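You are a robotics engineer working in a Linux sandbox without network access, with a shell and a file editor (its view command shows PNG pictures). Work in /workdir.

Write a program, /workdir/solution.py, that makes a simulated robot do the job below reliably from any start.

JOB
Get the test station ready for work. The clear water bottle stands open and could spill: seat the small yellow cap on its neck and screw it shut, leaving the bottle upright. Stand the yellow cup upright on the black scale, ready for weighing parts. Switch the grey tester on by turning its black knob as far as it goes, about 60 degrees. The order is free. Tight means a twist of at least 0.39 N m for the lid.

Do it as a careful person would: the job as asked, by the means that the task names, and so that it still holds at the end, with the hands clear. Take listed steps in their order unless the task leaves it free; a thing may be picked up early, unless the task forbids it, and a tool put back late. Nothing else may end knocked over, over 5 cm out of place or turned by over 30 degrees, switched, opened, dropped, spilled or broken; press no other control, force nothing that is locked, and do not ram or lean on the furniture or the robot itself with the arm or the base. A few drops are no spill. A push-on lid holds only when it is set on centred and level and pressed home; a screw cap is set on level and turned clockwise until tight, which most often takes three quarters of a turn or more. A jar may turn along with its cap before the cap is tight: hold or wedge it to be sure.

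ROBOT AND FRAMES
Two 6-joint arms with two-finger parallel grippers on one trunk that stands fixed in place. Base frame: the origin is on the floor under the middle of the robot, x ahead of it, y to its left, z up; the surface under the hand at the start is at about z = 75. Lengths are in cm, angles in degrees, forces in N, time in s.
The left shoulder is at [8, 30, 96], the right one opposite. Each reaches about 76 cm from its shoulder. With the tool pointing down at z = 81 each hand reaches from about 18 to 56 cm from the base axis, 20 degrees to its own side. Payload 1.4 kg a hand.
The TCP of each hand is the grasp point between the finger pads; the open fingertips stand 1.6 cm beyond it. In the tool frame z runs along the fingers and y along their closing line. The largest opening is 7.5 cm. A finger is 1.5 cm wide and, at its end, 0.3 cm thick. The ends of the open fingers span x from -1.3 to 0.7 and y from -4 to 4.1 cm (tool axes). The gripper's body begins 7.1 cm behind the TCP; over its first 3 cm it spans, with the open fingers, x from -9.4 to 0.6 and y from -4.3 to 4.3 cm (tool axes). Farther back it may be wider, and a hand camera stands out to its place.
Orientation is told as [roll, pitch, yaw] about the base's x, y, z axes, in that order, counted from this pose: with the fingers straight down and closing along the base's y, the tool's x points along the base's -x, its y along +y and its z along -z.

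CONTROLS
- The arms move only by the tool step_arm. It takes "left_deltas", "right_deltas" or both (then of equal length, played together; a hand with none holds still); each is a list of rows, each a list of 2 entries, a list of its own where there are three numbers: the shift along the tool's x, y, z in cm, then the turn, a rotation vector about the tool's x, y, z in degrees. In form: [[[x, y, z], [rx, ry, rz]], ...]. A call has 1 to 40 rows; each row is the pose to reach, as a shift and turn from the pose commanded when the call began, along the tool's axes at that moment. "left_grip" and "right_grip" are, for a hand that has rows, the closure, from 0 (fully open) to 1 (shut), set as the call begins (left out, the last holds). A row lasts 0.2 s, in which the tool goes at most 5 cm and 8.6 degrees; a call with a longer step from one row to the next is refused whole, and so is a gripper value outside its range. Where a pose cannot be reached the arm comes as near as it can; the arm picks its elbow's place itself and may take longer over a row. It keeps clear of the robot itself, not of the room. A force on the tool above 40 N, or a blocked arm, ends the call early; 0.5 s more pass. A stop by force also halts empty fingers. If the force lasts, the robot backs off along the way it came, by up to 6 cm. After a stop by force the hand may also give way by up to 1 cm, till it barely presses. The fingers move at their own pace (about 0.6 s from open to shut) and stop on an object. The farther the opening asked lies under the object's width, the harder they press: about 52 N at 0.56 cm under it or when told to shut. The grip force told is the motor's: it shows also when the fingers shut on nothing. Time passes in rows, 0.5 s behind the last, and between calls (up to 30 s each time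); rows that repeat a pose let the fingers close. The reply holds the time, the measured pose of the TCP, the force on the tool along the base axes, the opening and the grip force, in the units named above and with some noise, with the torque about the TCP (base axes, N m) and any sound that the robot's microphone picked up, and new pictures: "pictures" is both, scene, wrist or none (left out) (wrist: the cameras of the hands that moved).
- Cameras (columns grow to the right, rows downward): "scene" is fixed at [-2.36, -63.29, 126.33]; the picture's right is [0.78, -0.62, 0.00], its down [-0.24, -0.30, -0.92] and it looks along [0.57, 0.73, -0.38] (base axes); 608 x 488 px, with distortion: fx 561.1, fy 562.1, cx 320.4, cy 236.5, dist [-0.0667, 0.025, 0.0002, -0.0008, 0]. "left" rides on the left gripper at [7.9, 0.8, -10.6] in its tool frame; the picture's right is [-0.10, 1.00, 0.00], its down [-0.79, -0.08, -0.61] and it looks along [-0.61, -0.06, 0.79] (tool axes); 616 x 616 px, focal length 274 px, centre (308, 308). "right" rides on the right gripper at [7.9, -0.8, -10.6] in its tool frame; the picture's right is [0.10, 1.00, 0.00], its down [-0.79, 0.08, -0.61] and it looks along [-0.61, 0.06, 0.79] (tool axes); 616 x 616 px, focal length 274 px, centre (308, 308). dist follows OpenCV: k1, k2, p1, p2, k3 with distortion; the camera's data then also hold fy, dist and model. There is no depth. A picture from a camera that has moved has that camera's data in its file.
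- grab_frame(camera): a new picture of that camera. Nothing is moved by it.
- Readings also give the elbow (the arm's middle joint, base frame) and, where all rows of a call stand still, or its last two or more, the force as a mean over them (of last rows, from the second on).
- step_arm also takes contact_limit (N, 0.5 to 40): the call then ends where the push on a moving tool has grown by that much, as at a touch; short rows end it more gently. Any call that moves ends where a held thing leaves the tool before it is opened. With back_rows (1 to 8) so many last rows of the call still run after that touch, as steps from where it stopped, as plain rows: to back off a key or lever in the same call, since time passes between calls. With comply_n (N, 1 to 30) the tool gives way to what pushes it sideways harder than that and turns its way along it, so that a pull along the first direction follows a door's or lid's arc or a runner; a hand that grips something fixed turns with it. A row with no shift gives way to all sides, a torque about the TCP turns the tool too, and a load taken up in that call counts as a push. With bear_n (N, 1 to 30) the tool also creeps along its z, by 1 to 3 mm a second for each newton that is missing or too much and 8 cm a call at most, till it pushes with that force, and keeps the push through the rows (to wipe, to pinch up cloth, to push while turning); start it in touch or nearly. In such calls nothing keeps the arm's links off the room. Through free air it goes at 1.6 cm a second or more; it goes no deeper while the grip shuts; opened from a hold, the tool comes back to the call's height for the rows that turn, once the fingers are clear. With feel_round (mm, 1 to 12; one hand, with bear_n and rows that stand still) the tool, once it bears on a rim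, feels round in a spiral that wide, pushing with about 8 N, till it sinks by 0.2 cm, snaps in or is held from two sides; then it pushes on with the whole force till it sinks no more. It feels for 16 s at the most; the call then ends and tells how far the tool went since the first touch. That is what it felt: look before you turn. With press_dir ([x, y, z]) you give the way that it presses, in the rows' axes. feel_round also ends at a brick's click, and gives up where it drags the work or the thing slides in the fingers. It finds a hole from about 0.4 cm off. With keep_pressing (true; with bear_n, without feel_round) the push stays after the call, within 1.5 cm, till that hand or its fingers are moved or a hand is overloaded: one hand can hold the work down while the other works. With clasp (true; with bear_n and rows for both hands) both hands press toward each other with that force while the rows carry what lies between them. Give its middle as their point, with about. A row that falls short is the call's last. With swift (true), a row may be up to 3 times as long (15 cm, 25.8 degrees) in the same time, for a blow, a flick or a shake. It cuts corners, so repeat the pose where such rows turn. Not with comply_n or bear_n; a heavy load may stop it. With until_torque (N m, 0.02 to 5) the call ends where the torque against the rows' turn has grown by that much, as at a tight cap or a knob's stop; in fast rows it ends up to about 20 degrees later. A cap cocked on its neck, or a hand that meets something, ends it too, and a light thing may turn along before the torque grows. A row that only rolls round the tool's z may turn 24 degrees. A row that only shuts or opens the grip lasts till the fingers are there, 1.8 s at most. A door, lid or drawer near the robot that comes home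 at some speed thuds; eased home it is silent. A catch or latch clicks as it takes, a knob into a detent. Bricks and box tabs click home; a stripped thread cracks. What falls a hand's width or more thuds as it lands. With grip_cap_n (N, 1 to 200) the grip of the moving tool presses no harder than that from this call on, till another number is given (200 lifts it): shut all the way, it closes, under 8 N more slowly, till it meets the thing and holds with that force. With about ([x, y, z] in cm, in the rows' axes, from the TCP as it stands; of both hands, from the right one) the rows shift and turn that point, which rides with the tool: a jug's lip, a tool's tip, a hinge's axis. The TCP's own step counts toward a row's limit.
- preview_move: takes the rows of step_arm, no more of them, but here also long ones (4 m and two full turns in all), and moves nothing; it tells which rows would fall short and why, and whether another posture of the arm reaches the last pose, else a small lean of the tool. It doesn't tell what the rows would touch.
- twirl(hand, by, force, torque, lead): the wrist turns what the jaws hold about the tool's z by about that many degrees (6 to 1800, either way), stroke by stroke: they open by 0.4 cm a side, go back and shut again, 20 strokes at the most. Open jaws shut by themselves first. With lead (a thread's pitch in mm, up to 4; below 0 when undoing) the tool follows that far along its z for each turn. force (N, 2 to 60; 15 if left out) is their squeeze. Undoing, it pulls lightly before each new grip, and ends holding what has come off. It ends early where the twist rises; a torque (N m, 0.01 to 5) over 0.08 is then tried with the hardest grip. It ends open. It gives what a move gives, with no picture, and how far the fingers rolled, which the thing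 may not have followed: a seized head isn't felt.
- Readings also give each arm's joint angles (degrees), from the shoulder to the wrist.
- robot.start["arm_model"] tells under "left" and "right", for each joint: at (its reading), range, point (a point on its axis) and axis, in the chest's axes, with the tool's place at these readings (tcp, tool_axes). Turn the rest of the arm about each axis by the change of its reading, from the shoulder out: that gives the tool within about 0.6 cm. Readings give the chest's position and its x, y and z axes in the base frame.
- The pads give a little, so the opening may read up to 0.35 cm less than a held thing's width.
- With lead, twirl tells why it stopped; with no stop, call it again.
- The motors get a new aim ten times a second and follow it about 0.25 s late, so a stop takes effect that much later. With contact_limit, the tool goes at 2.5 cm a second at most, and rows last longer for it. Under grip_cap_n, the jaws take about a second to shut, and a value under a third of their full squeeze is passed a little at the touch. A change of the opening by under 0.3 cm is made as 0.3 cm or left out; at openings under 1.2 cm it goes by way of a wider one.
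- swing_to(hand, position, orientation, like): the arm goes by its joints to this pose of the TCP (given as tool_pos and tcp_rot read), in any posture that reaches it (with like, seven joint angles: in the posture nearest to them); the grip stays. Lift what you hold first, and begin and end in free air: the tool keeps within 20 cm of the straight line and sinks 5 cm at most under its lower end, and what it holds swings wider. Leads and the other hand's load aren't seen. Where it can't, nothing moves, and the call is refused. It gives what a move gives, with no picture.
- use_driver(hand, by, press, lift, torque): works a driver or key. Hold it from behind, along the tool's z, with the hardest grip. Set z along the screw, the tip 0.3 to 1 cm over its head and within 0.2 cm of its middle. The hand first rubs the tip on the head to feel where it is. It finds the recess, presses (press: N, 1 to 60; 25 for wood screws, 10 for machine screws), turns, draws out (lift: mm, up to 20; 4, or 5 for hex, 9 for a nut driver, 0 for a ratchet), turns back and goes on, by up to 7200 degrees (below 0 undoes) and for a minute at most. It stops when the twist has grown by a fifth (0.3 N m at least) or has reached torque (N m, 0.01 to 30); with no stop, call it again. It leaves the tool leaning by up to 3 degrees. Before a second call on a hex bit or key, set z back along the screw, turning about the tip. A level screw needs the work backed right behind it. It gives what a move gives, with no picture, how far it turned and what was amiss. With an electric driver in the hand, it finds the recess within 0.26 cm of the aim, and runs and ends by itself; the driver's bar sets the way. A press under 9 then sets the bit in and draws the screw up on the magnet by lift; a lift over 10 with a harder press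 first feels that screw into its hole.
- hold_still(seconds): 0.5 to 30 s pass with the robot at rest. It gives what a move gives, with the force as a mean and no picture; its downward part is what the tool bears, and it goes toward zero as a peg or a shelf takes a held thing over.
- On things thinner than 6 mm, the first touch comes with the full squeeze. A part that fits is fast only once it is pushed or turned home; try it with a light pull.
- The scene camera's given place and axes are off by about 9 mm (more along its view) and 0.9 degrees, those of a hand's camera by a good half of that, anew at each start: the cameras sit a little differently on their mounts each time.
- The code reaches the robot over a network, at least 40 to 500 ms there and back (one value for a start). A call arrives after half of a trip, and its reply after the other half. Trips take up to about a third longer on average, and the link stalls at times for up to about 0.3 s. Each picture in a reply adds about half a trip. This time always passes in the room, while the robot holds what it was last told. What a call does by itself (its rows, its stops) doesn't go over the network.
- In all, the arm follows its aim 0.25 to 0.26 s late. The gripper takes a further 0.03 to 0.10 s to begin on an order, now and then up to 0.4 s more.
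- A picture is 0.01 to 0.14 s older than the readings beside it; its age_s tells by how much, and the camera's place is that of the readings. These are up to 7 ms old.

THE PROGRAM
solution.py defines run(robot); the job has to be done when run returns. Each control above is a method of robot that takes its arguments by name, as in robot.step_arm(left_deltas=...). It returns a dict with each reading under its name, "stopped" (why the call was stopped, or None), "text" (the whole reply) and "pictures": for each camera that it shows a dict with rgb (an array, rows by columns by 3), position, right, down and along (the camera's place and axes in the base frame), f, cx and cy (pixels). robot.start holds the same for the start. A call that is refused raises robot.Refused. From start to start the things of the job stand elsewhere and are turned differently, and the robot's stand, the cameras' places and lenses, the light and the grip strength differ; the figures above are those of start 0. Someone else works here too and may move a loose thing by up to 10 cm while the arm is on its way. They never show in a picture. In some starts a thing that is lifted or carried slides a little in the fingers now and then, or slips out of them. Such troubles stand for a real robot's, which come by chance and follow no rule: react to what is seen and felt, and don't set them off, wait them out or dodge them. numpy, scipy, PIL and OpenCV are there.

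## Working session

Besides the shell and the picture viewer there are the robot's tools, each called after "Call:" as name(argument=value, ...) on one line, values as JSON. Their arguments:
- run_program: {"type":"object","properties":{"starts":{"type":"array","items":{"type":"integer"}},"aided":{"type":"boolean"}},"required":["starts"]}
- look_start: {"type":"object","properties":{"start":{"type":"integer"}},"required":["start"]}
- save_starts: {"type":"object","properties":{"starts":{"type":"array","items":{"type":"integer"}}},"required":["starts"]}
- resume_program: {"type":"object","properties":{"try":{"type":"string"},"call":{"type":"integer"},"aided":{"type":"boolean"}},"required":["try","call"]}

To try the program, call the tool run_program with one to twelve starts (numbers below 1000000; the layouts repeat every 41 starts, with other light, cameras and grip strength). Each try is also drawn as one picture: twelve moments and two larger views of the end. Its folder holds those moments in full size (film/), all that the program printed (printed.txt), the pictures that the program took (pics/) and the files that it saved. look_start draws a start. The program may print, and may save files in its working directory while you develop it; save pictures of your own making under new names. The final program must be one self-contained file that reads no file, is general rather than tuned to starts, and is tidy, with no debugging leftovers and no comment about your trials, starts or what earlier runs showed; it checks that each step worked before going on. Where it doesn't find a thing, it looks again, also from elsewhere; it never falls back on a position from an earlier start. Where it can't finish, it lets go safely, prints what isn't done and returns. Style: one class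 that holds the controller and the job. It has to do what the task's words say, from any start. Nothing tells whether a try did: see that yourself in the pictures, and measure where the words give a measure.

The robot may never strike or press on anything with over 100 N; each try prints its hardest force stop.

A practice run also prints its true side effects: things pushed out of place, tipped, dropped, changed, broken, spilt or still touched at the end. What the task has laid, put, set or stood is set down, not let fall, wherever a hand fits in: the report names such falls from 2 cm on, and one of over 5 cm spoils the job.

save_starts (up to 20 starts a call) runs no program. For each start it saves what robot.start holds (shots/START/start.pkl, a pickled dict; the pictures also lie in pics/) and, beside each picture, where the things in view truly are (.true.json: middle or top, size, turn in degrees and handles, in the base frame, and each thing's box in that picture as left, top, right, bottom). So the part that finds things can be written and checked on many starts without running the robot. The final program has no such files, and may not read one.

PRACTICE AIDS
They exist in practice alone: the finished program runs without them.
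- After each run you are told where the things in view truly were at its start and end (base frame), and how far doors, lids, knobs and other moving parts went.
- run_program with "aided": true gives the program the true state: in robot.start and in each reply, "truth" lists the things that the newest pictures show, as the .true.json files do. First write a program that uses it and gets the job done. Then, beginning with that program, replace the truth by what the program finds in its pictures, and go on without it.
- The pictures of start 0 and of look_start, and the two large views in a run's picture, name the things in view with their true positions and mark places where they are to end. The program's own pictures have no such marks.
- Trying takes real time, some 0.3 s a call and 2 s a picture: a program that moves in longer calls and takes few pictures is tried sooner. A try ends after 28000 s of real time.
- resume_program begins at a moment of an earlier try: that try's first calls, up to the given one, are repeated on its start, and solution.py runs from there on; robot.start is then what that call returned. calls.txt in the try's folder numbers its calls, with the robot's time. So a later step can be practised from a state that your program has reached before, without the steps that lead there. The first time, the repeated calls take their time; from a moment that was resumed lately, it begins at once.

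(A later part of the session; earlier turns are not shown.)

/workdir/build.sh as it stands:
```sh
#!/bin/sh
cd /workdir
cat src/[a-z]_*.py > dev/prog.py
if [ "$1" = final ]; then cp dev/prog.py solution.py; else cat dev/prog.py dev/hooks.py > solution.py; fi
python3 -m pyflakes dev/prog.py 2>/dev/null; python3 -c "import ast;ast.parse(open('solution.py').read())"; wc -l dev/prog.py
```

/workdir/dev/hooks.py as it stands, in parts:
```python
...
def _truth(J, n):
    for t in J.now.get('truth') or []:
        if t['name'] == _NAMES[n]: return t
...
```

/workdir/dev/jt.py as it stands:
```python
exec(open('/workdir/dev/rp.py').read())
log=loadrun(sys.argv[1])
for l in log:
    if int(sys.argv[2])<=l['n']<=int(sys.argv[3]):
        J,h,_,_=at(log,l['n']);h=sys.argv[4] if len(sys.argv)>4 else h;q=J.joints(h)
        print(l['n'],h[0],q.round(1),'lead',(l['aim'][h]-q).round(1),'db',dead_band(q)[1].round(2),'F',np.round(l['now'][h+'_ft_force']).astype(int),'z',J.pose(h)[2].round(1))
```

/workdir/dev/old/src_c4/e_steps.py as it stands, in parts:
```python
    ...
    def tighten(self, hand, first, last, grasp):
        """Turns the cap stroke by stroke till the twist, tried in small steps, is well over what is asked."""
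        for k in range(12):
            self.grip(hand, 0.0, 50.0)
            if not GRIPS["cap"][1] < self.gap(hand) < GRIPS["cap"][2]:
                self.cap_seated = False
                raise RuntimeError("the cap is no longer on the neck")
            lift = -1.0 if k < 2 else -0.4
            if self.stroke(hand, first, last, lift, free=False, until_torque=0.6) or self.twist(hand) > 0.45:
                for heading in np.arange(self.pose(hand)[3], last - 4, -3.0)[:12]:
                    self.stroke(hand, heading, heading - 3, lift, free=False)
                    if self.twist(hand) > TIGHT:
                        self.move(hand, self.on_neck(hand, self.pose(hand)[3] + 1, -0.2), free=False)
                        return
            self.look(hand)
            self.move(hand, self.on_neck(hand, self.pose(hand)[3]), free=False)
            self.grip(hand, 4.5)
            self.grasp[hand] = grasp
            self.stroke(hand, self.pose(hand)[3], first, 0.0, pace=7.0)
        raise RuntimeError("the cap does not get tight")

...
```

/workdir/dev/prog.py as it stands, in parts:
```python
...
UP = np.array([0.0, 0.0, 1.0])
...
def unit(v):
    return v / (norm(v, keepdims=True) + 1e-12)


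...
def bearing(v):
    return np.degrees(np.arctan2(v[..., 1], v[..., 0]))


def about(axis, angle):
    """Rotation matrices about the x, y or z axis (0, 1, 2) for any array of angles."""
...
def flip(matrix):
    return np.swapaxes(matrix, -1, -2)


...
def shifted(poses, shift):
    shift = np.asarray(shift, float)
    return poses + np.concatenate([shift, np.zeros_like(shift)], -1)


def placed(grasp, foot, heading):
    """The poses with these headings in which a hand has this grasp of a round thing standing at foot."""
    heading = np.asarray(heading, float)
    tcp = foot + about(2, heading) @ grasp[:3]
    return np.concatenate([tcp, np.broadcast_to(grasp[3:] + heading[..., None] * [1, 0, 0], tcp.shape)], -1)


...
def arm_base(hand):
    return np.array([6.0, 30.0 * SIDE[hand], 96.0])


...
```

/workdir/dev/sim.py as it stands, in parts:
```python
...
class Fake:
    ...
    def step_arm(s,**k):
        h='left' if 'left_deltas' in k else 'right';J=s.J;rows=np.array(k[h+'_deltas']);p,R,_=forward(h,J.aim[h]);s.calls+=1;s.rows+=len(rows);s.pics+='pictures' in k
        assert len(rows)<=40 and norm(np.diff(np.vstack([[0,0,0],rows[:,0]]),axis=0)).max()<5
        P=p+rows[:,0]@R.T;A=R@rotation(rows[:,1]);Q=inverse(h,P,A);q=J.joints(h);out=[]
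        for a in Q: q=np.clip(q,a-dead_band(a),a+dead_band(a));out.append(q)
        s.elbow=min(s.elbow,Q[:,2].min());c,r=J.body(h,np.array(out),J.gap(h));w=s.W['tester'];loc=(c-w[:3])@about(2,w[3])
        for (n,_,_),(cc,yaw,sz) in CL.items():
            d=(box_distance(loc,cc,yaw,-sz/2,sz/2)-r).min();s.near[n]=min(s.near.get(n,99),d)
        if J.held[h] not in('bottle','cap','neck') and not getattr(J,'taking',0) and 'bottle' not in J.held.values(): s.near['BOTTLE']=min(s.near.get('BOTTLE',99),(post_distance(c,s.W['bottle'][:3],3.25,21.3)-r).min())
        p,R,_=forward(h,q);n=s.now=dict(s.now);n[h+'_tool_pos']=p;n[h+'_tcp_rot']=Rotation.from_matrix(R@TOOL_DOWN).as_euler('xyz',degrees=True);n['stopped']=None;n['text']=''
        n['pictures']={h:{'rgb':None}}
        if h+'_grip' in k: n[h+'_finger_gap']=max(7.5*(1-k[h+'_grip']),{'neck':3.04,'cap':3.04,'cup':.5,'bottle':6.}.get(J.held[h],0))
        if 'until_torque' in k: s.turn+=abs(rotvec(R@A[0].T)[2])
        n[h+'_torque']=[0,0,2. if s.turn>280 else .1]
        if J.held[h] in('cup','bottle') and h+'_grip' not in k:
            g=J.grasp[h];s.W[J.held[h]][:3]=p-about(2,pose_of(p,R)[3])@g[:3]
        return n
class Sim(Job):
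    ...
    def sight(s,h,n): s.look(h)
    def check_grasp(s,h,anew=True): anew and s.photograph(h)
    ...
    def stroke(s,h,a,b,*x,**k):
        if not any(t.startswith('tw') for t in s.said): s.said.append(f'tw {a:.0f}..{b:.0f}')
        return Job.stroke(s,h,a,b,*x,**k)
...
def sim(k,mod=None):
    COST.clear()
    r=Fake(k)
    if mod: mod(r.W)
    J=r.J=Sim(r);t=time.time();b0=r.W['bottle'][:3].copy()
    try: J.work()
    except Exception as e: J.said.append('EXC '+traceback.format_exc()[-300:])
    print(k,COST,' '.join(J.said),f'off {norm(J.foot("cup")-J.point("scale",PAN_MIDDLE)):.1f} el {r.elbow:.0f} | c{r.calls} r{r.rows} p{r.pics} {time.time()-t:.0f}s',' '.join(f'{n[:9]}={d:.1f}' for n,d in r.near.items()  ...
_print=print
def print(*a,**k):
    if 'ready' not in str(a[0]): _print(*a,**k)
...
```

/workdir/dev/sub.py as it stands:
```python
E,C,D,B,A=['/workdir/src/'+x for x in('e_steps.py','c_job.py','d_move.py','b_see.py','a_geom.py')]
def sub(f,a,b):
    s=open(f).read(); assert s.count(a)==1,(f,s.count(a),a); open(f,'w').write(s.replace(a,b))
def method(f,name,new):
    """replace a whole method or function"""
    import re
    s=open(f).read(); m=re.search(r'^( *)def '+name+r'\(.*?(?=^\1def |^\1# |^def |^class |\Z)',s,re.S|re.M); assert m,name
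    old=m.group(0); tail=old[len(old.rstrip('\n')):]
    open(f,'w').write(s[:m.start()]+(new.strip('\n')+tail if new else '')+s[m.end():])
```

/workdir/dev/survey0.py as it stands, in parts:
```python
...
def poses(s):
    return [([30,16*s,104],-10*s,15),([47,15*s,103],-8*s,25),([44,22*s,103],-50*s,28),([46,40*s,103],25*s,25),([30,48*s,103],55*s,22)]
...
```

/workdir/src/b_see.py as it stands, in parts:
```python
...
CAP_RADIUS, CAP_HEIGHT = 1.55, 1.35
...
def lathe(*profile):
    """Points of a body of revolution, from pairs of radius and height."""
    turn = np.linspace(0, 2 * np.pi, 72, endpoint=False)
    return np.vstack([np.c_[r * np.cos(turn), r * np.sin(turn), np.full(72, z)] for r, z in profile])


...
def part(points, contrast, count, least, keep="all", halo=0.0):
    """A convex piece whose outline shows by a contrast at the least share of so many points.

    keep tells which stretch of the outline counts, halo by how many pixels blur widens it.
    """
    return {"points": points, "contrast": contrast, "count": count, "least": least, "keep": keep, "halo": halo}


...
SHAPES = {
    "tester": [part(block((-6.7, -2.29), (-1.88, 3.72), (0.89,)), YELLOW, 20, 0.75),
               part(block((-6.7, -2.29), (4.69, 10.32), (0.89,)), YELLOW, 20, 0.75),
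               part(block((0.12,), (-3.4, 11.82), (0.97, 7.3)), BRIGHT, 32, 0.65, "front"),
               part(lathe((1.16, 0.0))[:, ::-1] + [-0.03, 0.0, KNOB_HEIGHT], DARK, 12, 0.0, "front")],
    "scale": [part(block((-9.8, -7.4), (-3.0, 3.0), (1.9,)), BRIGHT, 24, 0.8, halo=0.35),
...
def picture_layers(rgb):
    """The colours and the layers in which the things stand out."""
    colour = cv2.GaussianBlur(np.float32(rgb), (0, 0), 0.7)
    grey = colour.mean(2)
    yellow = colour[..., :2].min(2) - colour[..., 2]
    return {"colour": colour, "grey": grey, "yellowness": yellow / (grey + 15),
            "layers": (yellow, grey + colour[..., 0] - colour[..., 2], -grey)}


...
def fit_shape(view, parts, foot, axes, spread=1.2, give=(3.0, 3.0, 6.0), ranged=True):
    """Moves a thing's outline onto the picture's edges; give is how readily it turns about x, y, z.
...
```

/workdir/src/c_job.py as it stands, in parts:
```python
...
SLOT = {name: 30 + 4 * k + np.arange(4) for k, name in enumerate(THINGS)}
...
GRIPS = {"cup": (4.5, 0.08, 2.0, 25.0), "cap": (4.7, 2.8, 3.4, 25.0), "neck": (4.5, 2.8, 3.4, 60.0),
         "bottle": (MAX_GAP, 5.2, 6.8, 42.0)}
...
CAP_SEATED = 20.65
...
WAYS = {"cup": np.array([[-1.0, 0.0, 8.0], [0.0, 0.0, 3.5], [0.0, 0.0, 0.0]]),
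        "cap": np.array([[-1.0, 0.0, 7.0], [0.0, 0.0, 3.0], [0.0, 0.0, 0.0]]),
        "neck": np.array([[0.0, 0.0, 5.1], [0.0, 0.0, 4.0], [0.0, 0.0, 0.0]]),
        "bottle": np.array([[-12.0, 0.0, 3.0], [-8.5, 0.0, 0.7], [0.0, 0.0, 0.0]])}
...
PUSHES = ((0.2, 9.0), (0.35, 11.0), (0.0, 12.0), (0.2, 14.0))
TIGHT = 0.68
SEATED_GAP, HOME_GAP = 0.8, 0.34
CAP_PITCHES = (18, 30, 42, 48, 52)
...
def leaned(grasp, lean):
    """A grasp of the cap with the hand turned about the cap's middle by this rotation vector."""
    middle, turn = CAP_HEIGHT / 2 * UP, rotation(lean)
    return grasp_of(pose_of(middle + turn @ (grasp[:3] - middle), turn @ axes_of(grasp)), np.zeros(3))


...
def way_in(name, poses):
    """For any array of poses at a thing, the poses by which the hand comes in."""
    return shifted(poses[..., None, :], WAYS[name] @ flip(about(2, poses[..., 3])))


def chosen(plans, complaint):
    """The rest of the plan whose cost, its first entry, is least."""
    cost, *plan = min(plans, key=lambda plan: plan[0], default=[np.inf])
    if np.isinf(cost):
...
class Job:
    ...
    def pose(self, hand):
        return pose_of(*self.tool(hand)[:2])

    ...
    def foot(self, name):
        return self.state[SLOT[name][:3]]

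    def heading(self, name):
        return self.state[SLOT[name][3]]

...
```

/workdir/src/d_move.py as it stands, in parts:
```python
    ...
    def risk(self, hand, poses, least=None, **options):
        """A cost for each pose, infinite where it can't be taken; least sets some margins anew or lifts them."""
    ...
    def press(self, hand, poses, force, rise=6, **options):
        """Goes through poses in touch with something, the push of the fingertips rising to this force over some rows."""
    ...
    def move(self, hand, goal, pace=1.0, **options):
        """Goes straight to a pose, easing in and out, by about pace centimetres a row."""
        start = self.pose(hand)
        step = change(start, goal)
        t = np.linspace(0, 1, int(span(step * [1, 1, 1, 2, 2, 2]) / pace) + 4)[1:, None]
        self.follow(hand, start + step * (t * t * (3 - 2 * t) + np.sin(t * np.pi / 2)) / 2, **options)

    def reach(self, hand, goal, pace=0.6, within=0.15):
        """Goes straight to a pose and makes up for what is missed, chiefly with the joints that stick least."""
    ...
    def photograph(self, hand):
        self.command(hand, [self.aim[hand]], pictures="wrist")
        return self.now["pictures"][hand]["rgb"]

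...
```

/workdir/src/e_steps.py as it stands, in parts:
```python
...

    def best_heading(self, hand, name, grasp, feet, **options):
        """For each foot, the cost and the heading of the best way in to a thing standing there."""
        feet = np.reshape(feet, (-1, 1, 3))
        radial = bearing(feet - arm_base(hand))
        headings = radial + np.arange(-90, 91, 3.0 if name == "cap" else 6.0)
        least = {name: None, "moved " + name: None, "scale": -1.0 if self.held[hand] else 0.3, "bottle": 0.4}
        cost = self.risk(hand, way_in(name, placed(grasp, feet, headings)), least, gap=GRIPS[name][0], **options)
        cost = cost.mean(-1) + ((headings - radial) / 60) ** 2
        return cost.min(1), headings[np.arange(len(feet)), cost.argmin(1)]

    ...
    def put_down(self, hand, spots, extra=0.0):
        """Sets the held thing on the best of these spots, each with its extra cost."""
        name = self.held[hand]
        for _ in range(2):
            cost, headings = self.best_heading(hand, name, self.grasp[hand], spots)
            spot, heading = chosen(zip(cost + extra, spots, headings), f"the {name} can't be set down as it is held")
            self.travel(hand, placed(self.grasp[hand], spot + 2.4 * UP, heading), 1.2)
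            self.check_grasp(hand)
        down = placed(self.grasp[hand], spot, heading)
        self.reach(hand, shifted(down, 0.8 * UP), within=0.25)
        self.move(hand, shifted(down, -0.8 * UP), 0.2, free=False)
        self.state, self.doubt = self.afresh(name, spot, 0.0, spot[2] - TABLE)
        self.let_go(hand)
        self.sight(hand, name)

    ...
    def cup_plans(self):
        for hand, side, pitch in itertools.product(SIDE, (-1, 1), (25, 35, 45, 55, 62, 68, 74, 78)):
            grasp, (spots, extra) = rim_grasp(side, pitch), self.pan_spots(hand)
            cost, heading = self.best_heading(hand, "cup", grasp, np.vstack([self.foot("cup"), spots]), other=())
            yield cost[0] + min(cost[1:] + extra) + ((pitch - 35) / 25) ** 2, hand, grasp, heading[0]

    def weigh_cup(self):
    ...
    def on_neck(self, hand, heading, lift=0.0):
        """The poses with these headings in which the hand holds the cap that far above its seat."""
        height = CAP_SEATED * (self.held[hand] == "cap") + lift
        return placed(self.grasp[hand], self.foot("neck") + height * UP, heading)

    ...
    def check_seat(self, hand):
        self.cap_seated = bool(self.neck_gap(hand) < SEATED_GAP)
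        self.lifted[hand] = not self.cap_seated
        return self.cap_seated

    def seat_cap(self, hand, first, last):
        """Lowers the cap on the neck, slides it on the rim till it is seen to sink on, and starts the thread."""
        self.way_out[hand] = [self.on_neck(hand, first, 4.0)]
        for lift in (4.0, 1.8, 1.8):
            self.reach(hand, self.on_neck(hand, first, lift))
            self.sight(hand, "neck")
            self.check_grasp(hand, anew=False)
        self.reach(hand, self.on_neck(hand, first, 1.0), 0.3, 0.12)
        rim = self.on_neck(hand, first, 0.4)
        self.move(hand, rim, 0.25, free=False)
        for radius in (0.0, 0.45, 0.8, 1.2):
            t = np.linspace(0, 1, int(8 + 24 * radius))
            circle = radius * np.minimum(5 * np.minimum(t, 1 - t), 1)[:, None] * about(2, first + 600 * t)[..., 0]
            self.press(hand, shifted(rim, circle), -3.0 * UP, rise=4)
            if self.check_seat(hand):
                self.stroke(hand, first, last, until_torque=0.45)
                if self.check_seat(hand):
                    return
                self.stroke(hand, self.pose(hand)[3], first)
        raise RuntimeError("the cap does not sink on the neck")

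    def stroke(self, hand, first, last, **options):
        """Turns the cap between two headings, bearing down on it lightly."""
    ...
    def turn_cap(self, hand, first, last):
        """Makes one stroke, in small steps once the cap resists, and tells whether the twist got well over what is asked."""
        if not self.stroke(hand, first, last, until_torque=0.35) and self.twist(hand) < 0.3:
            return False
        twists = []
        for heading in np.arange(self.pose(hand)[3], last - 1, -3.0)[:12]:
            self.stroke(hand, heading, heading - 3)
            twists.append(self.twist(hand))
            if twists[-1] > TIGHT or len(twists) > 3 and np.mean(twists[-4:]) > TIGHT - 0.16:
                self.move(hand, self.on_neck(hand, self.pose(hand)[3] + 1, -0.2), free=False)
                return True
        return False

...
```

```bash
cd /workdir && cat dev/res.py; ls dev/*.py | tr '\n' ' '; grep -n "^ *10[4-7]\b" runs/033_start279/calls.txt | cut -c1-120
```

```text
"""res.py RUN CALL script.py : solution.py that restores the Job of that moment and runs the script's test(J)."""
import sys,pickle,base64,subprocess,numpy as np
run,n,script=sys.argv[1],int(sys.argv[2]),sys.argv[3]
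subprocess.run(['/workdir/build.sh'])
log=pickle.load(open(f'/workdir/runs/{run}/log.pkl','rb'));l=[x for x in log if x['n']==n][0]
k=[x for x in log if x['n']==n+1];k=k[0] if k else l
d={x:k[x] for x in('state','doubt','grasp','mount','known')};d['held']=l['held'];d['aim']=l['aim']
s=open('/workdir/solution.py').read()
s+=f"\nimport base64\n_D=_pk.loads(base64.b64decode({base64.b64encode(pickle.dumps(d))!r}))\n"+open(script).read()+f'''
def _run(robot):
    J=Job(robot);J.__dict__.update(_D);_N[0]={n};J.last_posture={{h:J.joints(h) for h in SIDE}};test(J)
'''
open('/workdir/solution.py','w').write(s)
dev/ba.py dev/ba2.py dev/ba3.py dev/common.py dev/crop.py dev/errfit.py dev/evalset.py dev/ex.py dev/exb.py dev/fric.py dev/gap.py dev/grip_model.py dev/hooks.py dev/jt.py dev/kin.py dev/kn.py dev/knob.py dev/lag.py dev/lag2.py dev/lay.py dev/mkset.py dev/mont.py dev/ov.py dev/pics.py dev/plans.py dev/prog.py dev/pt1.py dev/pt2.py dev/res.py dev/rp.py dev/seat.py dev/seatstat.py dev/showset.py dev/sim.py dev/sub.py dev/summ.py dev/survey0.py dev/t1.py dev/t2.py dev/t3.py dev/t4.py dev/t5.py dev/t6.py dev/t7.py dev/x1.py dev/zoom.py 104:104 214.7 s step_arm
105:105 215.4 s step_arm
106:106 217.1 s step_arm
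107:107 218.7 s step_arm
```

```bash
cd /workdir && cat > /tmp/t_seat.py <<'EOF'
def off(J,h,first):
    J.photograph(h);c,b=_truth(J,'cap'),_truth(J,'bottle')
    return np.r_[((np.array(c['centre'])-b['centre'])@about(2,first))[:2],c['centre'][2],c.get('tilt',0)]
def at_(J,h,first,ahead,lift,lean):
    g=leaned(J.grasp[h],[0,lean,0])
    return placed(g,J.foot('neck')+(CAP_SEATED+lift)*UP+about(2,first)@[ahead,0,0],first)
def plain(J,h,first):
    J.reach(h,J.on_neck(h,first,1.0),0.3,0.12);rim=J.on_neck(h,first,0.4);J.move(h,rim,0.25,free=False);J.press(h,np.tile(rim,(8,1)),-3.0*UP,rise=4)
def wiggle(J,h,first):
    J.reach(h,J.on_neck(h,first-25,1.0),0.5,0.12);rim=J.on_neck(h,first-25,0.4);J.move(h,rim,0.25,free=False)
    t=np.linspace(0,1,30);circle=0.35*np.minimum(5*np.minimum(t,1-t),1)[:,None]*about(2,first+720*t)[...,0]
    J.press(h,shifted(J.on_neck(h,first-25+25*t+12*np.sin(t*4*np.pi),0.4),circle),-2.0*UP,rise=4)
def tilt(L,s):
    def f(J,h,first):
        J.reach(h,at_(J,h,first,0.6*s,1.3,L*s),0.3,0.15)
        way=[at_(J,h,first,*x) for x in((0.6*s,0.5,L*s),(-0.7*s,0.3,L*s),(-0.7*s,0.1,0),(0,0.1,0))]
        J.move(h,way[0],0.25,free=False)
        J.press(h,np.vstack([np.linspace(a,b,n)[1:] for a,b,n in zip(way,way[1:],(10,8,5))]),-1.0*UP,rise=4)
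    return f
def test(J):
    h='right';first=101.4
    for nm,S in (('tilt+8',tilt(8,1)),('tilt-8',tilt(8,-1)),('wiggle',wiggle),('plain',plain)):
        res=[]
        for want in ((0.15,0),(-0.4,0),(0.4,0),(0,0.3),(-0.3,-0.25),(0.3,-0.25)):
            J.reach(h,J.on_neck(h,first,2.2),0.4);J.reach(h,J.on_neck(h,first,1.6),0.3,0.12);o=off(J,h,first)
            e=((J.pose(h)-J.on_neck(h,first,1.6))[:3]@about(2,first))[:2]
            J.state[SLOT['neck'][:2]]+=(about(2,first)@np.r_[want-(o[:2]-e),0])[:2]
            S(J,h,first);o2=off(J,h,first);res.append(f"{want}->{o2[:2].round(1)}z{o2[2]}t{o2[3]:.0f}")
            J.move(h,J.on_neck(h,first,2.2),0.4,free=False)
        print(nm,*res)
EOF
python3 dev/res.py 033_start279 105 /tmp/t_seat.py
```

```text
1433 dev/prog.py
```

Call:
resume_program(try="033_start279", call=105, aided=true)

```text
start 279: the program ran to its end; ended at 683 s after 258 calls; force stops 1, the hardest at 40 N; side effects: water bottle is still touched; water bottle/cap is still touched; picture: runs/034_start279/film.png
truly, at the start (base frame, cm): plastic cup middle [47.5, -13.1, 80.0], turned 123.0 degrees; bench scale pan top [75.8, -17.0, 76.8], turned -90.0 degrees; tester power knob middle [72.1, 2.8, 79.0], turned to 0.0 degrees (shut 0.0, open 60.0); water bottle middle [35.4, -12.0, 85.6], turned 145.0 degrees; switch wire middle [43.6, 32.3, 75.1]; first switch lever middle [40.0, 37.1, 75.3], turned to -0.0 degrees (shut 0.0, open 16.0); micro switch middle [40.0, 38.5, 75.3], turned -90.0 degrees; micro switch middle [46.1, 38.2, 75.4], turned -91.0 degrees; lid middle [45.0, 14.0, 75.6], turned -90.0 degrees; test switch middle [60.0, -28.5, 75.3], turned -90.0 degrees; switch wire middle [43.2, 50.3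, 75.1]; switch wire middle [47.0, 49.4, 75.2]; switch wire middle [45.8, 50.7, 75.3]; black wire middle [62.4, 26.1, 75.3]; ferrite core middle [63.1, 34.0, 75.7], turned -87.0 degrees; black wire middle [62.1, 39.9, 75.4]
truly, at the end (base frame, cm): plastic cup middle [76.1, -16.7, 81.8], turned 75.0 degrees; bench scale pan top [75.8, -17.0, 76.8], turned -90.0 degrees; tester power knob middle [72.1, 2.8, 79.0], turned to 60.0 degrees (shut 0.0, open 60.0); water bottle middle [35.4, -12.3, 85.6], turned 143.0 degrees; lid middle [35.5, -12.0, 98.0], turned -58.0 degrees; switch wire middle [59.1, -14.2, 75.1]; switch wire middle [60.9, -14.2, 75.1]; front wire end of the test switch middle [58.1, -0.2, 75.1], turned 95.0 degrees; test switch middle [60.0, -28.5, 75.3], turned -90.0 degrees; bench scale tare button middle [65.4, -22.5, 76.9], slid to -0.0 (shut 0.0, open 0.2); bench scale middle [74.0, -17.0, 75.9], turned -90.0 degrees; plug block middle [61.7, 18.8, 75.7], turned -91.0 degrees; batch card middle [62.0, -44.0, 75.1], turned -86.0 degrees; marker pen middle [73.0, -33.0, 75.9], turned -5.0 degrees; plug block middle [65.3, 19.3, 75.4], turned -86.0 degrees
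truly, parts that move: tester power knob turns from 0 (shut) to 60 (open) degrees: 0 at the start, 0 to 60 on the way, 60 at the end; first switch lever turns from 0 (shut) to 16 (open) degrees: -0 at the start, -0 to -0 on the way, -0 at the end; bench scale tare button slides from 0 (shut) to 2 (open) mm: -0 at the start, -0 to -0 on the way, -0 at the end
tilt+8 (0.15, 0)->[0.4 0. ]z97.0t2 (-0.4, 0)->[0. 0.]z96.3t0 (0.4, 0)->[ 0.5 -0. ]z97.0t1 (0, 0.3)->[0.5 0.2]z97.0t2 (-0.3, -0.25)->[ 0.1 -0.3]z97.0t2 (0.3, -0.25)->[ 0.5 -0.1]z97.0t1
tilt-8 (0.15, 0)->[0.  0.1]z96.3t0 (-0.4, 0)->[-0.1  0. ]z96.3t0 (0.4, 0)->[0. 0.]z96.3t0 (0, 0.3)->[0. 0.]z96.3t0 (-0.3, -0.25)->[-0.  -0.1]z96.3t0 (0.3, -0.25)->[ 0.8 -0.6]z97.0t1
wiggle (0.15, 0)->[0.7 0.1]z97.0t1 (-0.4, 0)->[-0.  -0.1]z96.3t1 (0.4, 0)->[ 0.9 -0.1]z97.0t2 (0, 0.3)->[-0.  -0.1]z96.3t1 (-0.3, -0.25)->[ 0.3 -0.3]z97.0t2 (0.3, -0.25)->[ 0.9 -0.5]z97.0t1
plain (0.15, 0)->[0.2 0.1]z96.9t3 (-0.4, 0)->[-0.3  0.1]z97.0t2 (0.4, 0)->[ 0.5 -0. ]z96.9t5 (0, 0.3)->[0.3 0.3]z96.9t5 (-0.3, -0.25)->[0. 0.]z96.3t0 (0.3, -0.25)->[ 0.4 -0.3]z97.0t1
```

```bash
cd /workdir && python3 - <<'EOF'
s=open('/tmp/t_seat.py').read()
s=s[:s.index('def tilt(')]+'''
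def tilt(L,back,fwd,F):
    def f(J,h,first):
        J.reach(h,at_(J,h,first,-back,1.3,-L),0.3,0.15)
        way=[at_(J,h,first,*x) for x in((-back,0.5,-L),(fwd,0.3,-L),(fwd,0.1,0),(0,0.1,0))]
        J.move(h,way[0],0.25,free=False)
        J.press(h,np.vstack([np.linspace(a,b,n)[1:] for a,b,n in zip(way,way[1:],(10,8,5))]),-F*UP,rise=4)
    return f
def test(J):
    h='right';first=101.4
    for P in ((8,0.9,0.5,1),(12,0.9,0.5,1),(4,0.9,0.5,1),(10,0.9,0.2,2)):
        res=[];S=tilt(*P)
        for want in ((0.3,-0.25),(-0.5,0.25),(0.5,0.1),(0,-0.35),(0,0.35),(-0.5,-0.2),(0.3,0.25)):
            J.reach(h,J.on_neck(h,first,2.2),0.4);J.reach(h,J.on_neck(h,first,1.6),0.3,0.12);o=off(J,h,first)
            e=((J.pose(h)-J.on_neck(h,first,1.6))[:3]@about(2,first))[:2]
            J.state[SLOT['neck'][:2]]+=(about(2,first)@np.r_[want-(o[:2]-e),0])[:2]
            S(J,h,first);o2=off(J,h,first);res.append(f"{want}:"+('IN' if o2[2]<96.6 else f"{o2[:2].round(1)}z{o2[2]}")+f"t{o2[3]:.0f}")
            J.move(h,J.on_neck(h,first,2.2),0.4,free=False)
        print(P,*res)
'''
open('/tmp/t_seat2.py','w').write(s)
EOF
python3 dev/res.py 033_start279 105 /tmp/t_seat2.py
```

```text
1433 dev/prog.py
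```

Call:
resume_program(try="033_start279", call=105, aided=true)

```text
start 279: the program ran to its end; ended at 795 s after 318 calls; force stops 0; side effects: water bottle is still touched; water bottle/cap is still touched; picture: runs/035_start279/film.png
truly, at the start (base frame, cm): plastic cup middle [47.5, -13.1, 80.0], turned 123.0 degrees; bench scale pan top [75.8, -17.0, 76.8], turned -90.0 degrees; tester power knob middle [72.1, 2.8, 79.0], turned to 0.0 degrees (shut 0.0, open 60.0); water bottle middle [35.4, -12.0, 85.6], turned 145.0 degrees; switch wire middle [43.6, 32.3, 75.1]; first switch lever middle [40.0, 37.1, 75.3], turned to -0.0 degrees (shut 0.0, open 16.0); micro switch middle [40.0, 38.5, 75.3], turned -90.0 degrees; micro switch middle [46.1, 38.2, 75.4], turned -91.0 degrees; lid middle [45.0, 14.0, 75.6], turned -90.0 degrees; test switch middle [60.0, -28.5, 75.3], turned -90.0 degrees; switch wire middle [43.2, 50.3, 75.1]; switch wire middle [47.0, 49.4, 75.2]; switch wire middle [45.8, 50.7, 75.3]; black wire middle [62.4, 26.1, 75.3]; ferrite core middle [63.1, 34.0, 75.7], turned -87.0 degrees; black wire middle [62.1, 39.9, 75.4]
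truly, at the end (base frame, cm): plastic cup middle [76.1, -16.7, 81.8], turned 75.0 degrees; tester power knob middle [72.1, 2.8, 79.0], turned to 60.0 degrees (shut 0.0, open 60.0); water bottle middle [35.3, -12.2, 85.7], turned 141.0 degrees; lid middle [35.0, -12.1, 97.8], turned -28.0 degrees; switch wire middle [59.1, -14.2, 75.1]; switch wire middle [60.9, -14.2, 75.1]; front wire end of the test switch middle [58.1, -0.2, 75.1], turned 95.0 degrees; test switch middle [60.0, -28.5, 75.3], turned -90.0 degrees; bench scale tare button middle [65.4, -22.5, 76.9], slid to -0.0 (shut 0.0, open 0.2); bench scale middle [74.0, -17.0, 75.9], turned -90.0 degrees; plug block middle [61.7, 18.8, 75.7], turned -91.0 degrees; batch card middle [62.0, -44.0, 75.1], turned -86.0 degrees; marker pen middle [73.0, -33.0, 75.9], turned -5.0 degrees; plug block middle [65.3, 19.3, 75.4], turned -86.0 degrees
truly, parts that move: tester power knob turns from 0 (shut) to 60 (open) degrees: 0 at the start, 0 to 60 on the way, 60 at the end; first switch lever turns from 0 (shut) to 16 (open) degrees: -0 at the start, -0 to -0 on the way, -0 at the end; bench scale tare button slides from 0 (shut) to 2 (open) mm: -0 at the start, -0 to -0 on the way, -0 at the end
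(8, 0.9, 0.5, 1) (0.3, -0.25):INt0 (-0.5, 0.25):INt1 (0.5, 0.1):INt0 (0, -0.35):INt0 (0, 0.35):INt1 (-0.5, -0.2):INt0 (0.3, 0.25):INt0
(12, 0.9, 0.5, 1) (0.3, -0.25):INt0 (-0.5, 0.25):INt0 (0.5, 0.1):INt0 (0, -0.35):INt0 (0, 0.35):INt0 (-0.5, -0.2):INt0 (0.3, 0.25):INt0
(4, 0.9, 0.5, 1) (0.3, -0.25):INt0 (-0.5, 0.25):[-0.1  0. ]z96.9t2 (0.5, 0.1):INt0 (0, -0.35):[-0.2 -0.3]z97.0t1 (0, 0.35):INt0 (-0.5, -0.2):[-0.  -0.2]z97.0t1 (0.3, 0.25):INt0
(10, 0.9, 0.2, 2) (0.3, -0.25):INt0 (-0.5, 0.25):[-0.3  0.1]z96.9t2 (0.5, 0.1):INt0 (0, -0.35):[-0.2 -0.3]z97.0t1 (0, 0.35):INt0 (-0.5, -0.2):[-0.6 -0.2]z96.9t1 (0.3, 0.25):INt0
```

```bash
cd /workdir && cat > /tmp/v3.py <<'EOF'
YELLOW, BRIGHT, DARK, PALE, ANY = range(5)
OLD=SHAPES['cap']
def mk(k,shape,off=0.4):
    def f(v,name,foot,axes,held):
        c=v['colour'];y=c[...,:2].min(2)-k*c[...,2];v['layers']=(y,)+v['layers'][1:3]+(-y,)
        if not held: return None
        SHAPES['cap']=shape
        r=fit_shape(v,SHAPES[name],foot+off*unit(foot-v['place']),axes,0.6,(6.,6.,6.),False)
        return r
    return f
def shp(a,b,c,r=1.5,z=1.28):
    return [part(lathe((CAP_RADIUS,0.0)),YELLOW,32,a,'near'),part(lathe((r,z)),PALE,32,b,'near')]+([part(OLD[0]['points'],YELLOW,40,c)] if c is not None else [])
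VARIANTS={'old1.1':mk(1.1,OLD),'arcs':mk(1.1,shp(.9,.8,None)),'arcs+':mk(1.1,shp(.9,.7,.5)),'arcs+1.0':mk(1.0,shp(.9,.7,.5)),'arcs+z':mk(1.1,shp(.9,.7,.5,1.5,1.33)),'arcs+z2':mk(1.1,shp(.9,.7,.5,1.55,1.23))}
EOF
export OMP_NUM_THREADS=1; python3 dev/evalset.py cap 1 /tmp/v3.py
```

```text
('cap', 'held', 'arcs')                  n 215 fail 95 sure 94 range% med 2.6 p5/95 [2.4 3.1] min/max 2 3 lat 0.22 0.47 sup 0.984 tilt [4.2 7.6 8.4]
('cap', 'held', 'arcs+')                 n 215 fail 120 sure 72 range% med 2.8 p5/95 [2.6 3.4] min/max 2 3 lat 0.21 0.42 sup 0.996 tilt [-0.   2.4  4.9]
('cap', 'held', 'arcs+1.0')              n 215 fail 130 sure 58 range% med 2.7 p5/95 [2.5 3. ] min/max 2 3 lat 0.22 0.41 sup 0.989 tilt [0.5 2.3 4. ]
('cap', 'held', 'arcs+z')                n 215 fail 87 sure 105 range% med 2.8 p5/95 [2.5 3. ] min/max 2 3 lat 0.21 0.42 sup 0.990 tilt [0.5 2.5 5.3]
('cap', 'held', 'arcs+z2')               n 215 fail 184 sure 15 range% med 2.9 p5/95 [2.6 3.4] min/max 2 3 lat 0.19 0.36 sup 0.993 tilt [-1.3  3.7  6.6]
('cap', 'held', 'old1.1')                n 215 fail 20 sure 160 range% med 2.8 p5/95 [2.6 3.3] min/max 2 4 lat 0.20 0.46 sup 0.955 tilt [0.4 2.  6.6]
```

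```bash
cd /workdir && sed -n 35,53p runs/033_start279/log.txt | cut -c1-200; export OMP_NUM_THREADS=1; python3 dev/jt.py 033_start279 24 36 left | cut -c1-200
```

```text
== push_knob left 1 [-22. 65. -85.] 0.2
27  route 0.1s 1 
28 69s go l [65.6  7.8 83.3 -22.2 65. -85.1] miss [0.05 -0.  -0.08] [0.1 0. -0.1] F [-8 4 4] Tz -0.11 -0.05 gap 0.0 
29  look l tester[0.08 -0.24] | tester:0.6:6 tester:0.6:7
30 72s go l [68.9  6.5 81.6 -22.4 65.1 -85.1] miss [0.01 0.05 -0.04] [-0.2 0.1 -0.1] F [-5 2 2] Tz -0.05 -0.05 gap 0.0 
31  look l tester[0.07 -0.24] | tester:0.4:6 tester:0.4:6
32 75s go l [71.  5.7 80.7 -22.4 65.1 -84.9] miss [0.01 -0.09 -0.11] [-0.2 0.1 0.1] F [-8 2 2] Tz -0.03 -0.04 gap 0.0 
33 77s go l [71.  4.7 80.7 -21.8 64.7 -84.7] miss [0.06 0.33 -0.15] [0.3 -0.3 0.3] F [-5 4 2] Tz -0.09 -0.06 gap 0.0 
  TEXT 35 ['heard: click', 'stopped in row 9 (left hand): the force on the tool passed its limit at 40 N (the readings are from after the stop); the commanded pose is now the measured one']
!! drive the left arm was stopped: stopped in row 9 (left hand): the force on the tool passed its limit at 40 N (the readings are from after the stop); the commanded pose is now the measured one
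36 82s go l [69.  4.6 81.1 -21.8 64.7 -84.7] miss [-0.07 -0.06 -0.12] [0.3 -0.3 0.3] F [6 -2 -4] Tz 0.09 -0.01 gap 0.0 
37 84s go l [65.3  7.8 83.2 -22.2 64.6 -85. ] miss [-0.2 -0.04 -0.18] [0. -0.4 0. ] F [5 -2 -3] Tz 0.07 -0.02 gap 0.0 
== switch_on
 plan no arm reaches the knob 5.5 
    left 1 [-22. 65. -85.]
38 85s grip l 0.0 -> 0.0 0.1
39  look l tester[0.07 -0.21] | tester:0.4:4 tester:0.4:11
39  knob_angle 0.1s 61.0 60.0
== weigh_cup
24 l [ 17.8 -15.2 105.3  65.9  -0.3   5.3] lead [ 0.   0.4 -0.2 -0.1 -0.2  0.3] db 0.45 F [-1 -1  1] z 103.8
25 l [ 17.7 -14.9 105.3  65.7  -0.4   5.5] lead [ 0.1  0.1 -0.2  0.1 -0.1  0.1] db 0.45 F [-1 -1 -2] z 103.7
26 l [-15.   55.7  90.9 -30.7  -5.7 -78.6] lead [-0.3  0.8 -0.5 -0.4 -0.3 -0.7] db 1.03 F [-6  2  2] z 83.1
27 l [-15.   55.7  90.9 -30.7  -5.7 -78.6] lead [-0.3  0.8 -0.5 -0.4 -0.3 -0.7] db 1.03 F [-5  2  2] z 83.1
28 l [-15.5  56.4  89.7 -30.9  -5.2 -79.4] lead [-0.3  0.7 -0.3 -0.2  0.3 -0.4] db 1.04 F [-8  4  4] z 83.3
29 l [-15.5  56.4  89.7 -31.   -5.1 -79.5] lead [-0.2  0.7 -0.4 -0.2  0.2 -0.3] db 1.04 F [-4  2  2] z 83.3
30 l [-15.9  65.3  75.2 -25.6  -5.  -79.5] lead [-0.3  0.8 -0.4  0.6  0.6 -0.1] db 1.13 F [-5  2  2] z 81.6
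31 l [-15.9  65.3  75.2 -25.6  -5.  -79.5] lead [-0.3  0.8 -0.4  0.6  0.6 -0.1] db 1.13 F [-5  2  2] z 81.6
32 l [-16.1  71.4  64.2 -20.6  -4.7 -79.3] lead [-0.3  0.6 -0.1  0.5  0.6 -0. ] db 1.19 F [-8  2  2] z 80.7
33 l [-17.2  72.   62.5 -19.2  -3.2 -79.7] lead [-0.5  0.8 -0.3  0.2  0.4 -0.7] db 1.19 F [-5  4  2] z 80.7
35 l [-18.6  72.1  61.4 -18.8  -1.2 -80.5] lead [0. 0. 0. 0. 0. 0.] db 1.2 F [0 0 0] z 81.2
36 l [-17.9  67.1  71.9 -23.8  -2.6 -80. ] lead [ 0.3 -1.2  0.5 -0.6 -0.7  0.1] db 1.15 F [ 6 -2 -4] z 81.1
```

```bash
cd /workdir && export OMP_NUM_THREADS=1 && cat > /tmp/e4.py <<'EOF'
exec(open('/workdir/dev/sub.py').read())
sub(B,'"layers": (yellow, grey','"layers": (yellow - 0.1 * colour[..., 2], grey')
sub(C,'''    """For any array of poses at a thing, the poses by which the hand comes in."""
    return shifted(poses[..., None, :], WAYS[name] @ flip(about(2, poses[..., 3])))
''','''    """For any array of poses at a thing, the poses by which the hand comes in."""
    stops = shifted(poses[..., None, :], WAYS[name] @ flip(about(2, poses[..., 3])))
    if name == "cup":
        # Leaning any farther, the camera would look over the cup.
        stops[..., 0, 4] = np.minimum(stops[..., 0, 4], 60.0)
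    return stops
''')
sub(C,'''TIGHT = 0.68
''','''
# The cap's way on to the neck: how far ahead of its seat and above it it is, and how far its near edge dips.
SEAT_WAY = ((-1.0, 1.3, 10.0), (-1.0, 0.5, 10.0), (0.7, 0.3, 10.0), (0.6, 0.1, 0.0), (0.0, 0.1, 0.0))
TIGHT = 0.68
''')
method(E,'best_heading','''    def best_heading(self, hand, name, grasp, feet, first=0, **options):
        """For each foot, the cost and the heading of the best way in to a thing there, from its first stop on."""
        feet = np.reshape(feet, (-1, 1, 3))
        radial = bearing(feet - arm_base(hand))
        headings = radial + np.arange(-90, 91, 3.0 if name == "cap" else 6.0)
        least = {name: None, "moved " + name: None, "scale": -1.0 if self.held[hand] else 0.3, "bottle": 0.4}
        stops = way_in(name, placed(grasp, feet, headings))[..., first:, :]
        cost = self.risk(hand, stops, least, gap=GRIPS[name][0], **options).mean(-1) + ((headings - radial) / 60) ** 2
        return cost.min(1), headings[np.arange(len(feet)), cost.argmin(1)]
''')
sub(E,'self.best_heading(hand, name, self.grasp[hand], spots)','self.best_heading(hand, name, self.grasp[hand], spots, first=1)')
sub(E,'''            cost, heading = self.best_heading(hand, "cup", grasp, np.vstack([self.foot("cup"), spots]), other=())
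            yield cost[0] + min(cost[1:] + extra) + ((pitch - 35) / 25) ** 2, hand, grasp, heading[0]
''','''            cost, heading = self.best_heading(hand, "cup", grasp, self.foot("cup"), other=())
            extra += self.best_heading(hand, "cup", grasp, spots, first=1, other=())[0]
            yield cost[0] + extra.min() + ((pitch - 35) / 25) ** 2, hand, grasp, heading[0]
''')
method(E,'seat_cap','''    def seat_cap(self, hand, first, last):
        """Hooks the cap's dipped edge behind the neck, levels it so that it sinks on, and starts the thread."""
        self.way_out[hand] = [self.on_neck(hand, first, 4.0)]
        for _ in range(4):
            for lift in (4.0, 1.8):
                self.reach(hand, self.on_neck(hand, first, lift))
                self.sight(hand, "neck")
                self.check_grasp(hand, anew=False)
            over, *way = (
                placed(leaned(self.grasp[hand], [0, -dip, 0]),
                       self.foot("neck") + about(2, first) @ [ahead, 0, CAP_SEATED + lift], first)
                for ahead, lift, dip in SEAT_WAY)
            self.reach(hand, over, 0.3)
            self.move(hand, way[0], 0.25, free=False)
            self.press(hand, np.vstack([np.linspace(a, b, 10)[1:] for a, b in zip(way, way[1:])]), -1.0 * UP, rise=4)
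            if self.check_seat(hand):
                self.stroke(hand, first, last, until_torque=0.45)
                if self.check_seat(hand):
                    return
                self.stroke(hand, self.pose(hand)[3], first)
        raise RuntimeError("the cap does not sink on the neck")
''')
EOF
python3 /tmp/e4.py && ./build.sh && sed -i "s/^        if J.held\[h\] not in('bottle','cap','neck') and not getattr/        c2,r2=J.body(OTHER[h],J.joints(OTHER[h]),J.gap(OTHER[h]));s.near['ARM']=min(s.near.get('ARM',99),(norm(c[:,:,None]-c2)-r[:,None]-r2).min())\n&/; s/if d<(3 if n=='BOTTLE' else 1.5)/if d<(2 if n=='BOTTLE' else 3 if n=='ARM' else 1.5)/" dev/sim.py && (python3 dev/sim.py $(seq 0 20) > /tmp/a.txt & python3 dev/sim.py $(seq 21 40) > /tmp/b.txt; wait); cat /tmp/a.txt /tmp/b.txt | sed 's/ K.*cup:/ cup:/; s/ bottle:.*off/ off/; s/| c.*[0-9]s//' | cut -c1-150
```

```text
1442 dev/prog.py
0 [10, 0, 5, 5, 9, 5] cup:r p35 r-8 h38 s1 cap:l p52 r0 h-72 off 0.0 el 41  ARM=1.0
1 [10, 0, 5, 5, 7, 4] cup:r p35 r-8 h44 s1 cap:l p48 r0 h-65 off 0.0 el 41  ARM=1.2
Trouble: the cap does not get tight.
Trouble: the cap does not get tight.
Trouble: the cap does not get tight.
Trouble: the cap does not get tight.
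Trouble: the cap does not get tight.
Trouble: the cap does not get tight.
Trouble: the cap does not get tight.
Trouble: the cap does not get tight.
Not done: the bottle is not shut.
2 [8, 0, 5, 5, 5, 3, 3, 3, 3, 3, 3, 3, 3] cup:r p35 r8 h46 s-1 cap:l p42 r0 h-42 off 0.0 el 49  ARM=1.6
3 [6, 0, 5, 5, 5, 3] cup:r p35 r-8 h23 s1 cap:l p42 r0 h-48 off 0.0 el 40  ARM=1.6
4 [10, 0, 5, 5, 8, 3] cup:r p35 r-8 h34 s1 cap:l p48 r0 h-83 off 0.0 el 41  ARM=1.2
5 [11, 0, 5, 5, 6, 4] cup:r p35 r8 h37 s-1 cap:l p48 r0 h-15 off 0.0 el 38  ARM=1.1
6 [7, 0, 5, 5, 5, 3] cup:r p35 r8 h39 s-1 cap:l p42 r0 h-30 off 0.0 el 47  ARM=1.7
7 [8, 1, 5, 5, 5, 3] cup:r p35 r8 h31 s-1 cap:l p42 r0 h-15 off 0.0 el 38  ARM=1.7
8 [8, 0, 5, 5, 18, 5] cup:r p45 r7 h35 s-1 cap:l p52 r-6 h-72 off 0.0 el 40  ARM=1.2
9 [10, 0, 5, 5, 4, 3] cup:r p35 r8 h29 s-1 cap:l p42 r0 h-9 off 0.0 el 44  ARM=1.6
10 [6, 1, 5, 5, 5, 3] cup:r p62 r-5 h14 s1 cap:l p42 r0 h-2 off 0.0 el 44  ARM=1.7
11 [9, 1, 5, 5, 9, 5] cup:r p45 r7 h23 s-1 cap:l p52 r0 h-83 off 0.0 el 41  ARM=1.1
12 [9, 0, 5, 5, 9, 3] cup:r p35 r-8 h32 s1 cap:l p48 r0 h-69 off 0.0 el 48  ARM=1.2
Trouble: the cap does not get tight.
Trouble: the cap does not get tight.
Trouble: the cap does not get tight.
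Trouble: the cap does not get tight.
Trouble: the cap does not get tight.
Trouble: the cap does not get tight.
Trouble: the cap does not get tight.
Trouble: the cap does not get tight.
Not done: the bottle is not shut.
13 [6, 0, 5, 5, 6, 3, 3, 3, 3, 3, 3, 3, 3] cup:r p35 r-8 h48 s1 cap:l p42 r0 h-63 off 0.0 el 41  ARM=1.7
Trouble: the cap does not get tight.
Trouble: the cap does not get tight.
Trouble: the cap does not get tight.
Trouble: the cap does not get tight.
Trouble: the cap does not get tight.
Trouble: the cap does not get tight.
Trouble: the cap does not get tight.
Trouble: the cap does not get tight.
Not done: the bottle is not shut.
14 [7, 1, 5, 5, 6, 3, 3, 3, 3, 3, 3, 3, 3] cup:r p45 r7 h28 s-1 cap:l p42 r0 h-48 off 0.0 el 38  ARM=1.7
15 [7, 1, 5, 5, 6, 3] cup:r p45 r-7 h44 s1 cap:l p42 r0 h-50 off 0.0 el 41  ARM=1.7
16 [6, 0, 5, 5, 16, 3] cup:r p35 r8 h59 s-1 cap:l p48 r7 h55 off 0.0 el 38  ARM=1.6
Trouble: the cap does not get tight.
Trouble: the cap does not get tight.
Trouble: the cap does not get tight.
Trouble: the cap does not get tight.
Trouble: the cap does not get tight.
Trouble: the cap does not get tight.
Trouble: the cap does not get tight.
Trouble: the cap does not get tight.
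Not done: the bottle is not shut.
17 [6, 0, 5, 5, 15, 3, 3, 3, 3, 3, 3, 3, 3] cup:r p35 r8 h49 s-1 cap:l p42 r0 h55 off 0.0 el 34  ARM=1.7 BOTTLE=1.9
Trouble: the cap does not get tight.
Trouble: the cap does not get tight.
Trouble: the cap does not get tight.
Trouble: the cap does not get tight.
Trouble: the cap does not get tight.
Trouble: the cap does not get tight.
Trouble: the cap does not get tight.
Trouble: the cap does not get tight.
Not done: the bottle is not shut.
18 [11, 1, 5, 5, 4, 3, 3, 3, 3, 3, 3, 3, 3] cup:r p35 r-8 h45 s1 cap:l p42 r0 h-21 off 0.0 el 41  ARM=1.6
19 [10, 0, 5, 5, 7, 4] cup:r p35 r-8 h33 s1 cap:l p48 r0 h-69 off 0.0 el 42  ARM=1.2
Trouble: the cap does not get tight.
Trouble: the cap does not get tight.
Trouble: the cap does not get tight.
Trouble: the cap does not get tight.
Trouble: the cap does not get tight.
Trouble: the cap does not get tight.
Trouble: the cap does not get tight.
Trouble: the cap does not get tight.
Not done: the bottle is not shut.
20 [10, 1, 5, 5, 5, 3, 3, 3, 3, 3, 3, 3, 3] cup:r p35 r-8 h55 s1 cap:l p42 r0 h-33 off 0.0 el 37  ARM=1.5
21 [6, 0, 5, 5, 23, 5] cup:r p35 r8 h28 s-1 cap:l p52 r-6 h-72 off 0.0 el 37  ARM=1.2
22 [7, 0, 5, 5, 6, 3] cup:r p35 r8 h22 s-1 cap:l p42 r0 h-49 off 0.0 el 39  ARM=1.7
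23 [10, 0, 5, 5, 8, 3] cup:r p35 r8 h40 s-1 cap:l p48 r0 h-69 off 0.0 el 47  ARM=1.2
24 [6, 2, 5, 5, 5, 3] cup:r p25 r11 h50 s-1 cap:r p42 r0 h55 off 0.0 el 54  ARM=2.1
Trouble: the cap does not get tight.
Trouble: the cap does not get tight.
Trouble: the cap does not get tight.
Trouble: the cap does not get tight.
Trouble: the cap does not get tight.
Trouble: the cap does not get tight.
Trouble: the cap does not get tight.
Trouble: the cap does not get tight.
Not done: the bottle is not shut.
25 [7, 0, 5, 5, 10, 3, 3, 3, 3, 3, 3, 3, 3] cup:r p35 r-8 h27 s1 cap:l p42 r0 h-67 off 0.0 el 44  ARM=1.5
26 [7, 0, 5, 5, 29, 5] cup:r p35 r-8 h23 s1 cap:l p52 r6 h39 off 0.0 el 38  ARM=1.1
27 [8, 0, 5, 5, 18, 5] cup:r p35 r-8 h38 s1 cap:l p52 r-6 h-72 off 0.0 el 41  ARM=1.1
Trouble: the cap does not get tight.
Trouble: the cap does not get tight.
Trouble: the cap does not get tight.
Trouble: the cap does not get tight.
Trouble: the cap does not get tight.
Trouble: the cap does not get tight.
Trouble: the cap does not get tight.
Trouble: the cap does not get tight.
Not done: the bottle is not shut.
28 [11, 0, 5, 5, 4, 3, 3, 3, 3, 3, 3, 3, 3] cup:r p35 r-8 h44 s1 cap:l p42 r0 h-15 off 0.0 el 41  ARM=1.6
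29 [6, 1, 5, 5, 6, 4] cup:r p55 r-6 h30 s1 cap:l p42 r0 h-28 off 0.0 el 45  ARM=2.2
30 [8, 0, 5, 5, 34, 3] cup:r p35 r-8 h31 s1 cap:l p48 r-7 h-66 off 0.0 el 46  ARM=1.5 BOTTLE=1.2
31 [6, 0, 5, 5, 6, 3] cup:r p35 r8 h26 s-1 cap:l p42 r0 h-67 off 0.0 el 45  ARM=1.7
32 [6, 0, 5, 5, 24, 5] cup:r p35 r-8 h37 s1 cap:l p52 r6 h54 off 0.0 el 41  ARM=1.2
33 [6, 3, 5, 5, 5, 3] cup:r p68 r5 h52 s-1 cap:r p42 r0 h33 off 0.0 el 45  ARM=1.9
34 [6, 8, 10, 10, 6, 4] cup:r p78 r5 h24 s-1 cap:r p48 r0 h24 off 2.0 el 42  ARM=1.9
35 [6, 0, 5, 5, 13, 3] cup:r p35 r8 h24 s-1 cap:l p48 r7 h51 off 0.0 el 39  ARM=1.6
36 [7, 0, 5, 5, 12, 3] cup:r p35 r-8 h32 s1 cap:l p48 r-7 h-63 off 0.0 el 41  ARM=1.5
37 [9, 0, 5, 5, 5, 3] cup:r p35 r8 h45 s-1 cap:l p42 r0 h-9 off 0.0 el 44  ARM=1.7
Trouble: the cap does not get tight.
Trouble: the cap does not get tight.
Trouble: the cap does not get tight.
Trouble: the cap does not get tight.
Trouble: the cap does not get tight.
Trouble: the cap does not get tight.
Trouble: the cap does not get tight.
Trouble: the cap does not get tight.
Not done: the bottle is not shut.
38 [6, 0, 5, 5, 5, 4, 4, 4, 4, 4, 4, 4, 4] cup:r p35 r8 h37 s-1 cap:l p42 r0 h-22 off 0.0 el 53  ARM=2.1
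39 [6, 1, 5, 5, 5, 3] cup:r p35 r8 h29 s-1 cap:l p42 r0 h-21 off 0.0 el 41  ARM=1.7
40 [6, 0, 5, 5, 5, 3] cup:r p35 r8 h46 s-1 cap:l p42 r0 h-21 off 0.0 el 41  ARM=1.7
```

```bash
cd /workdir && export OMP_NUM_THREADS=1 && python3 - <<'EOF'
exec(open('/workdir/dev/sub.py').read())
sub(E,'last - 1, -3.0)[:12]','last - 4, -3.0)[:12]')
EOF
./build.sh; python3 dev/sim.py 2 | cut -c1-200; cat > dev/sum.sh <<'EOF'
#!/bin/sh
# sum.sh RUNPREFIX : one line per try
for d in runs/$1_start*; do echo "$(basename $d) $(grep -c '== push_knob' $d/log.txt)push gaps $(grep neck_gap $d/log.txt | awk '{printf "%.2f ",$4}') turns $(grep -c turn_cap $d/log.txt) nograsp $(grep -c 'grasp None' $d/log.txt) $(grep '!!\|EVENT\|TEXT.*reach' $d/log.txt | cut -c1-90 | tr '\n' ';') $(tail -1 $d/log.txt)"; done
EOF
chmod +x dev/sum.sh
```

```text
1442 dev/prog.py
2 [8, 0, 5, 5, 5, 3] Kr-1[32 60 85] cup:r p35 r8 h46 s-1 cap:l p42 r0 h-42 bottle:r p85 r0 h53 tw -0..-65 off 0.0 el 49 | c111 r711 p33 9s ARM=1.6
```

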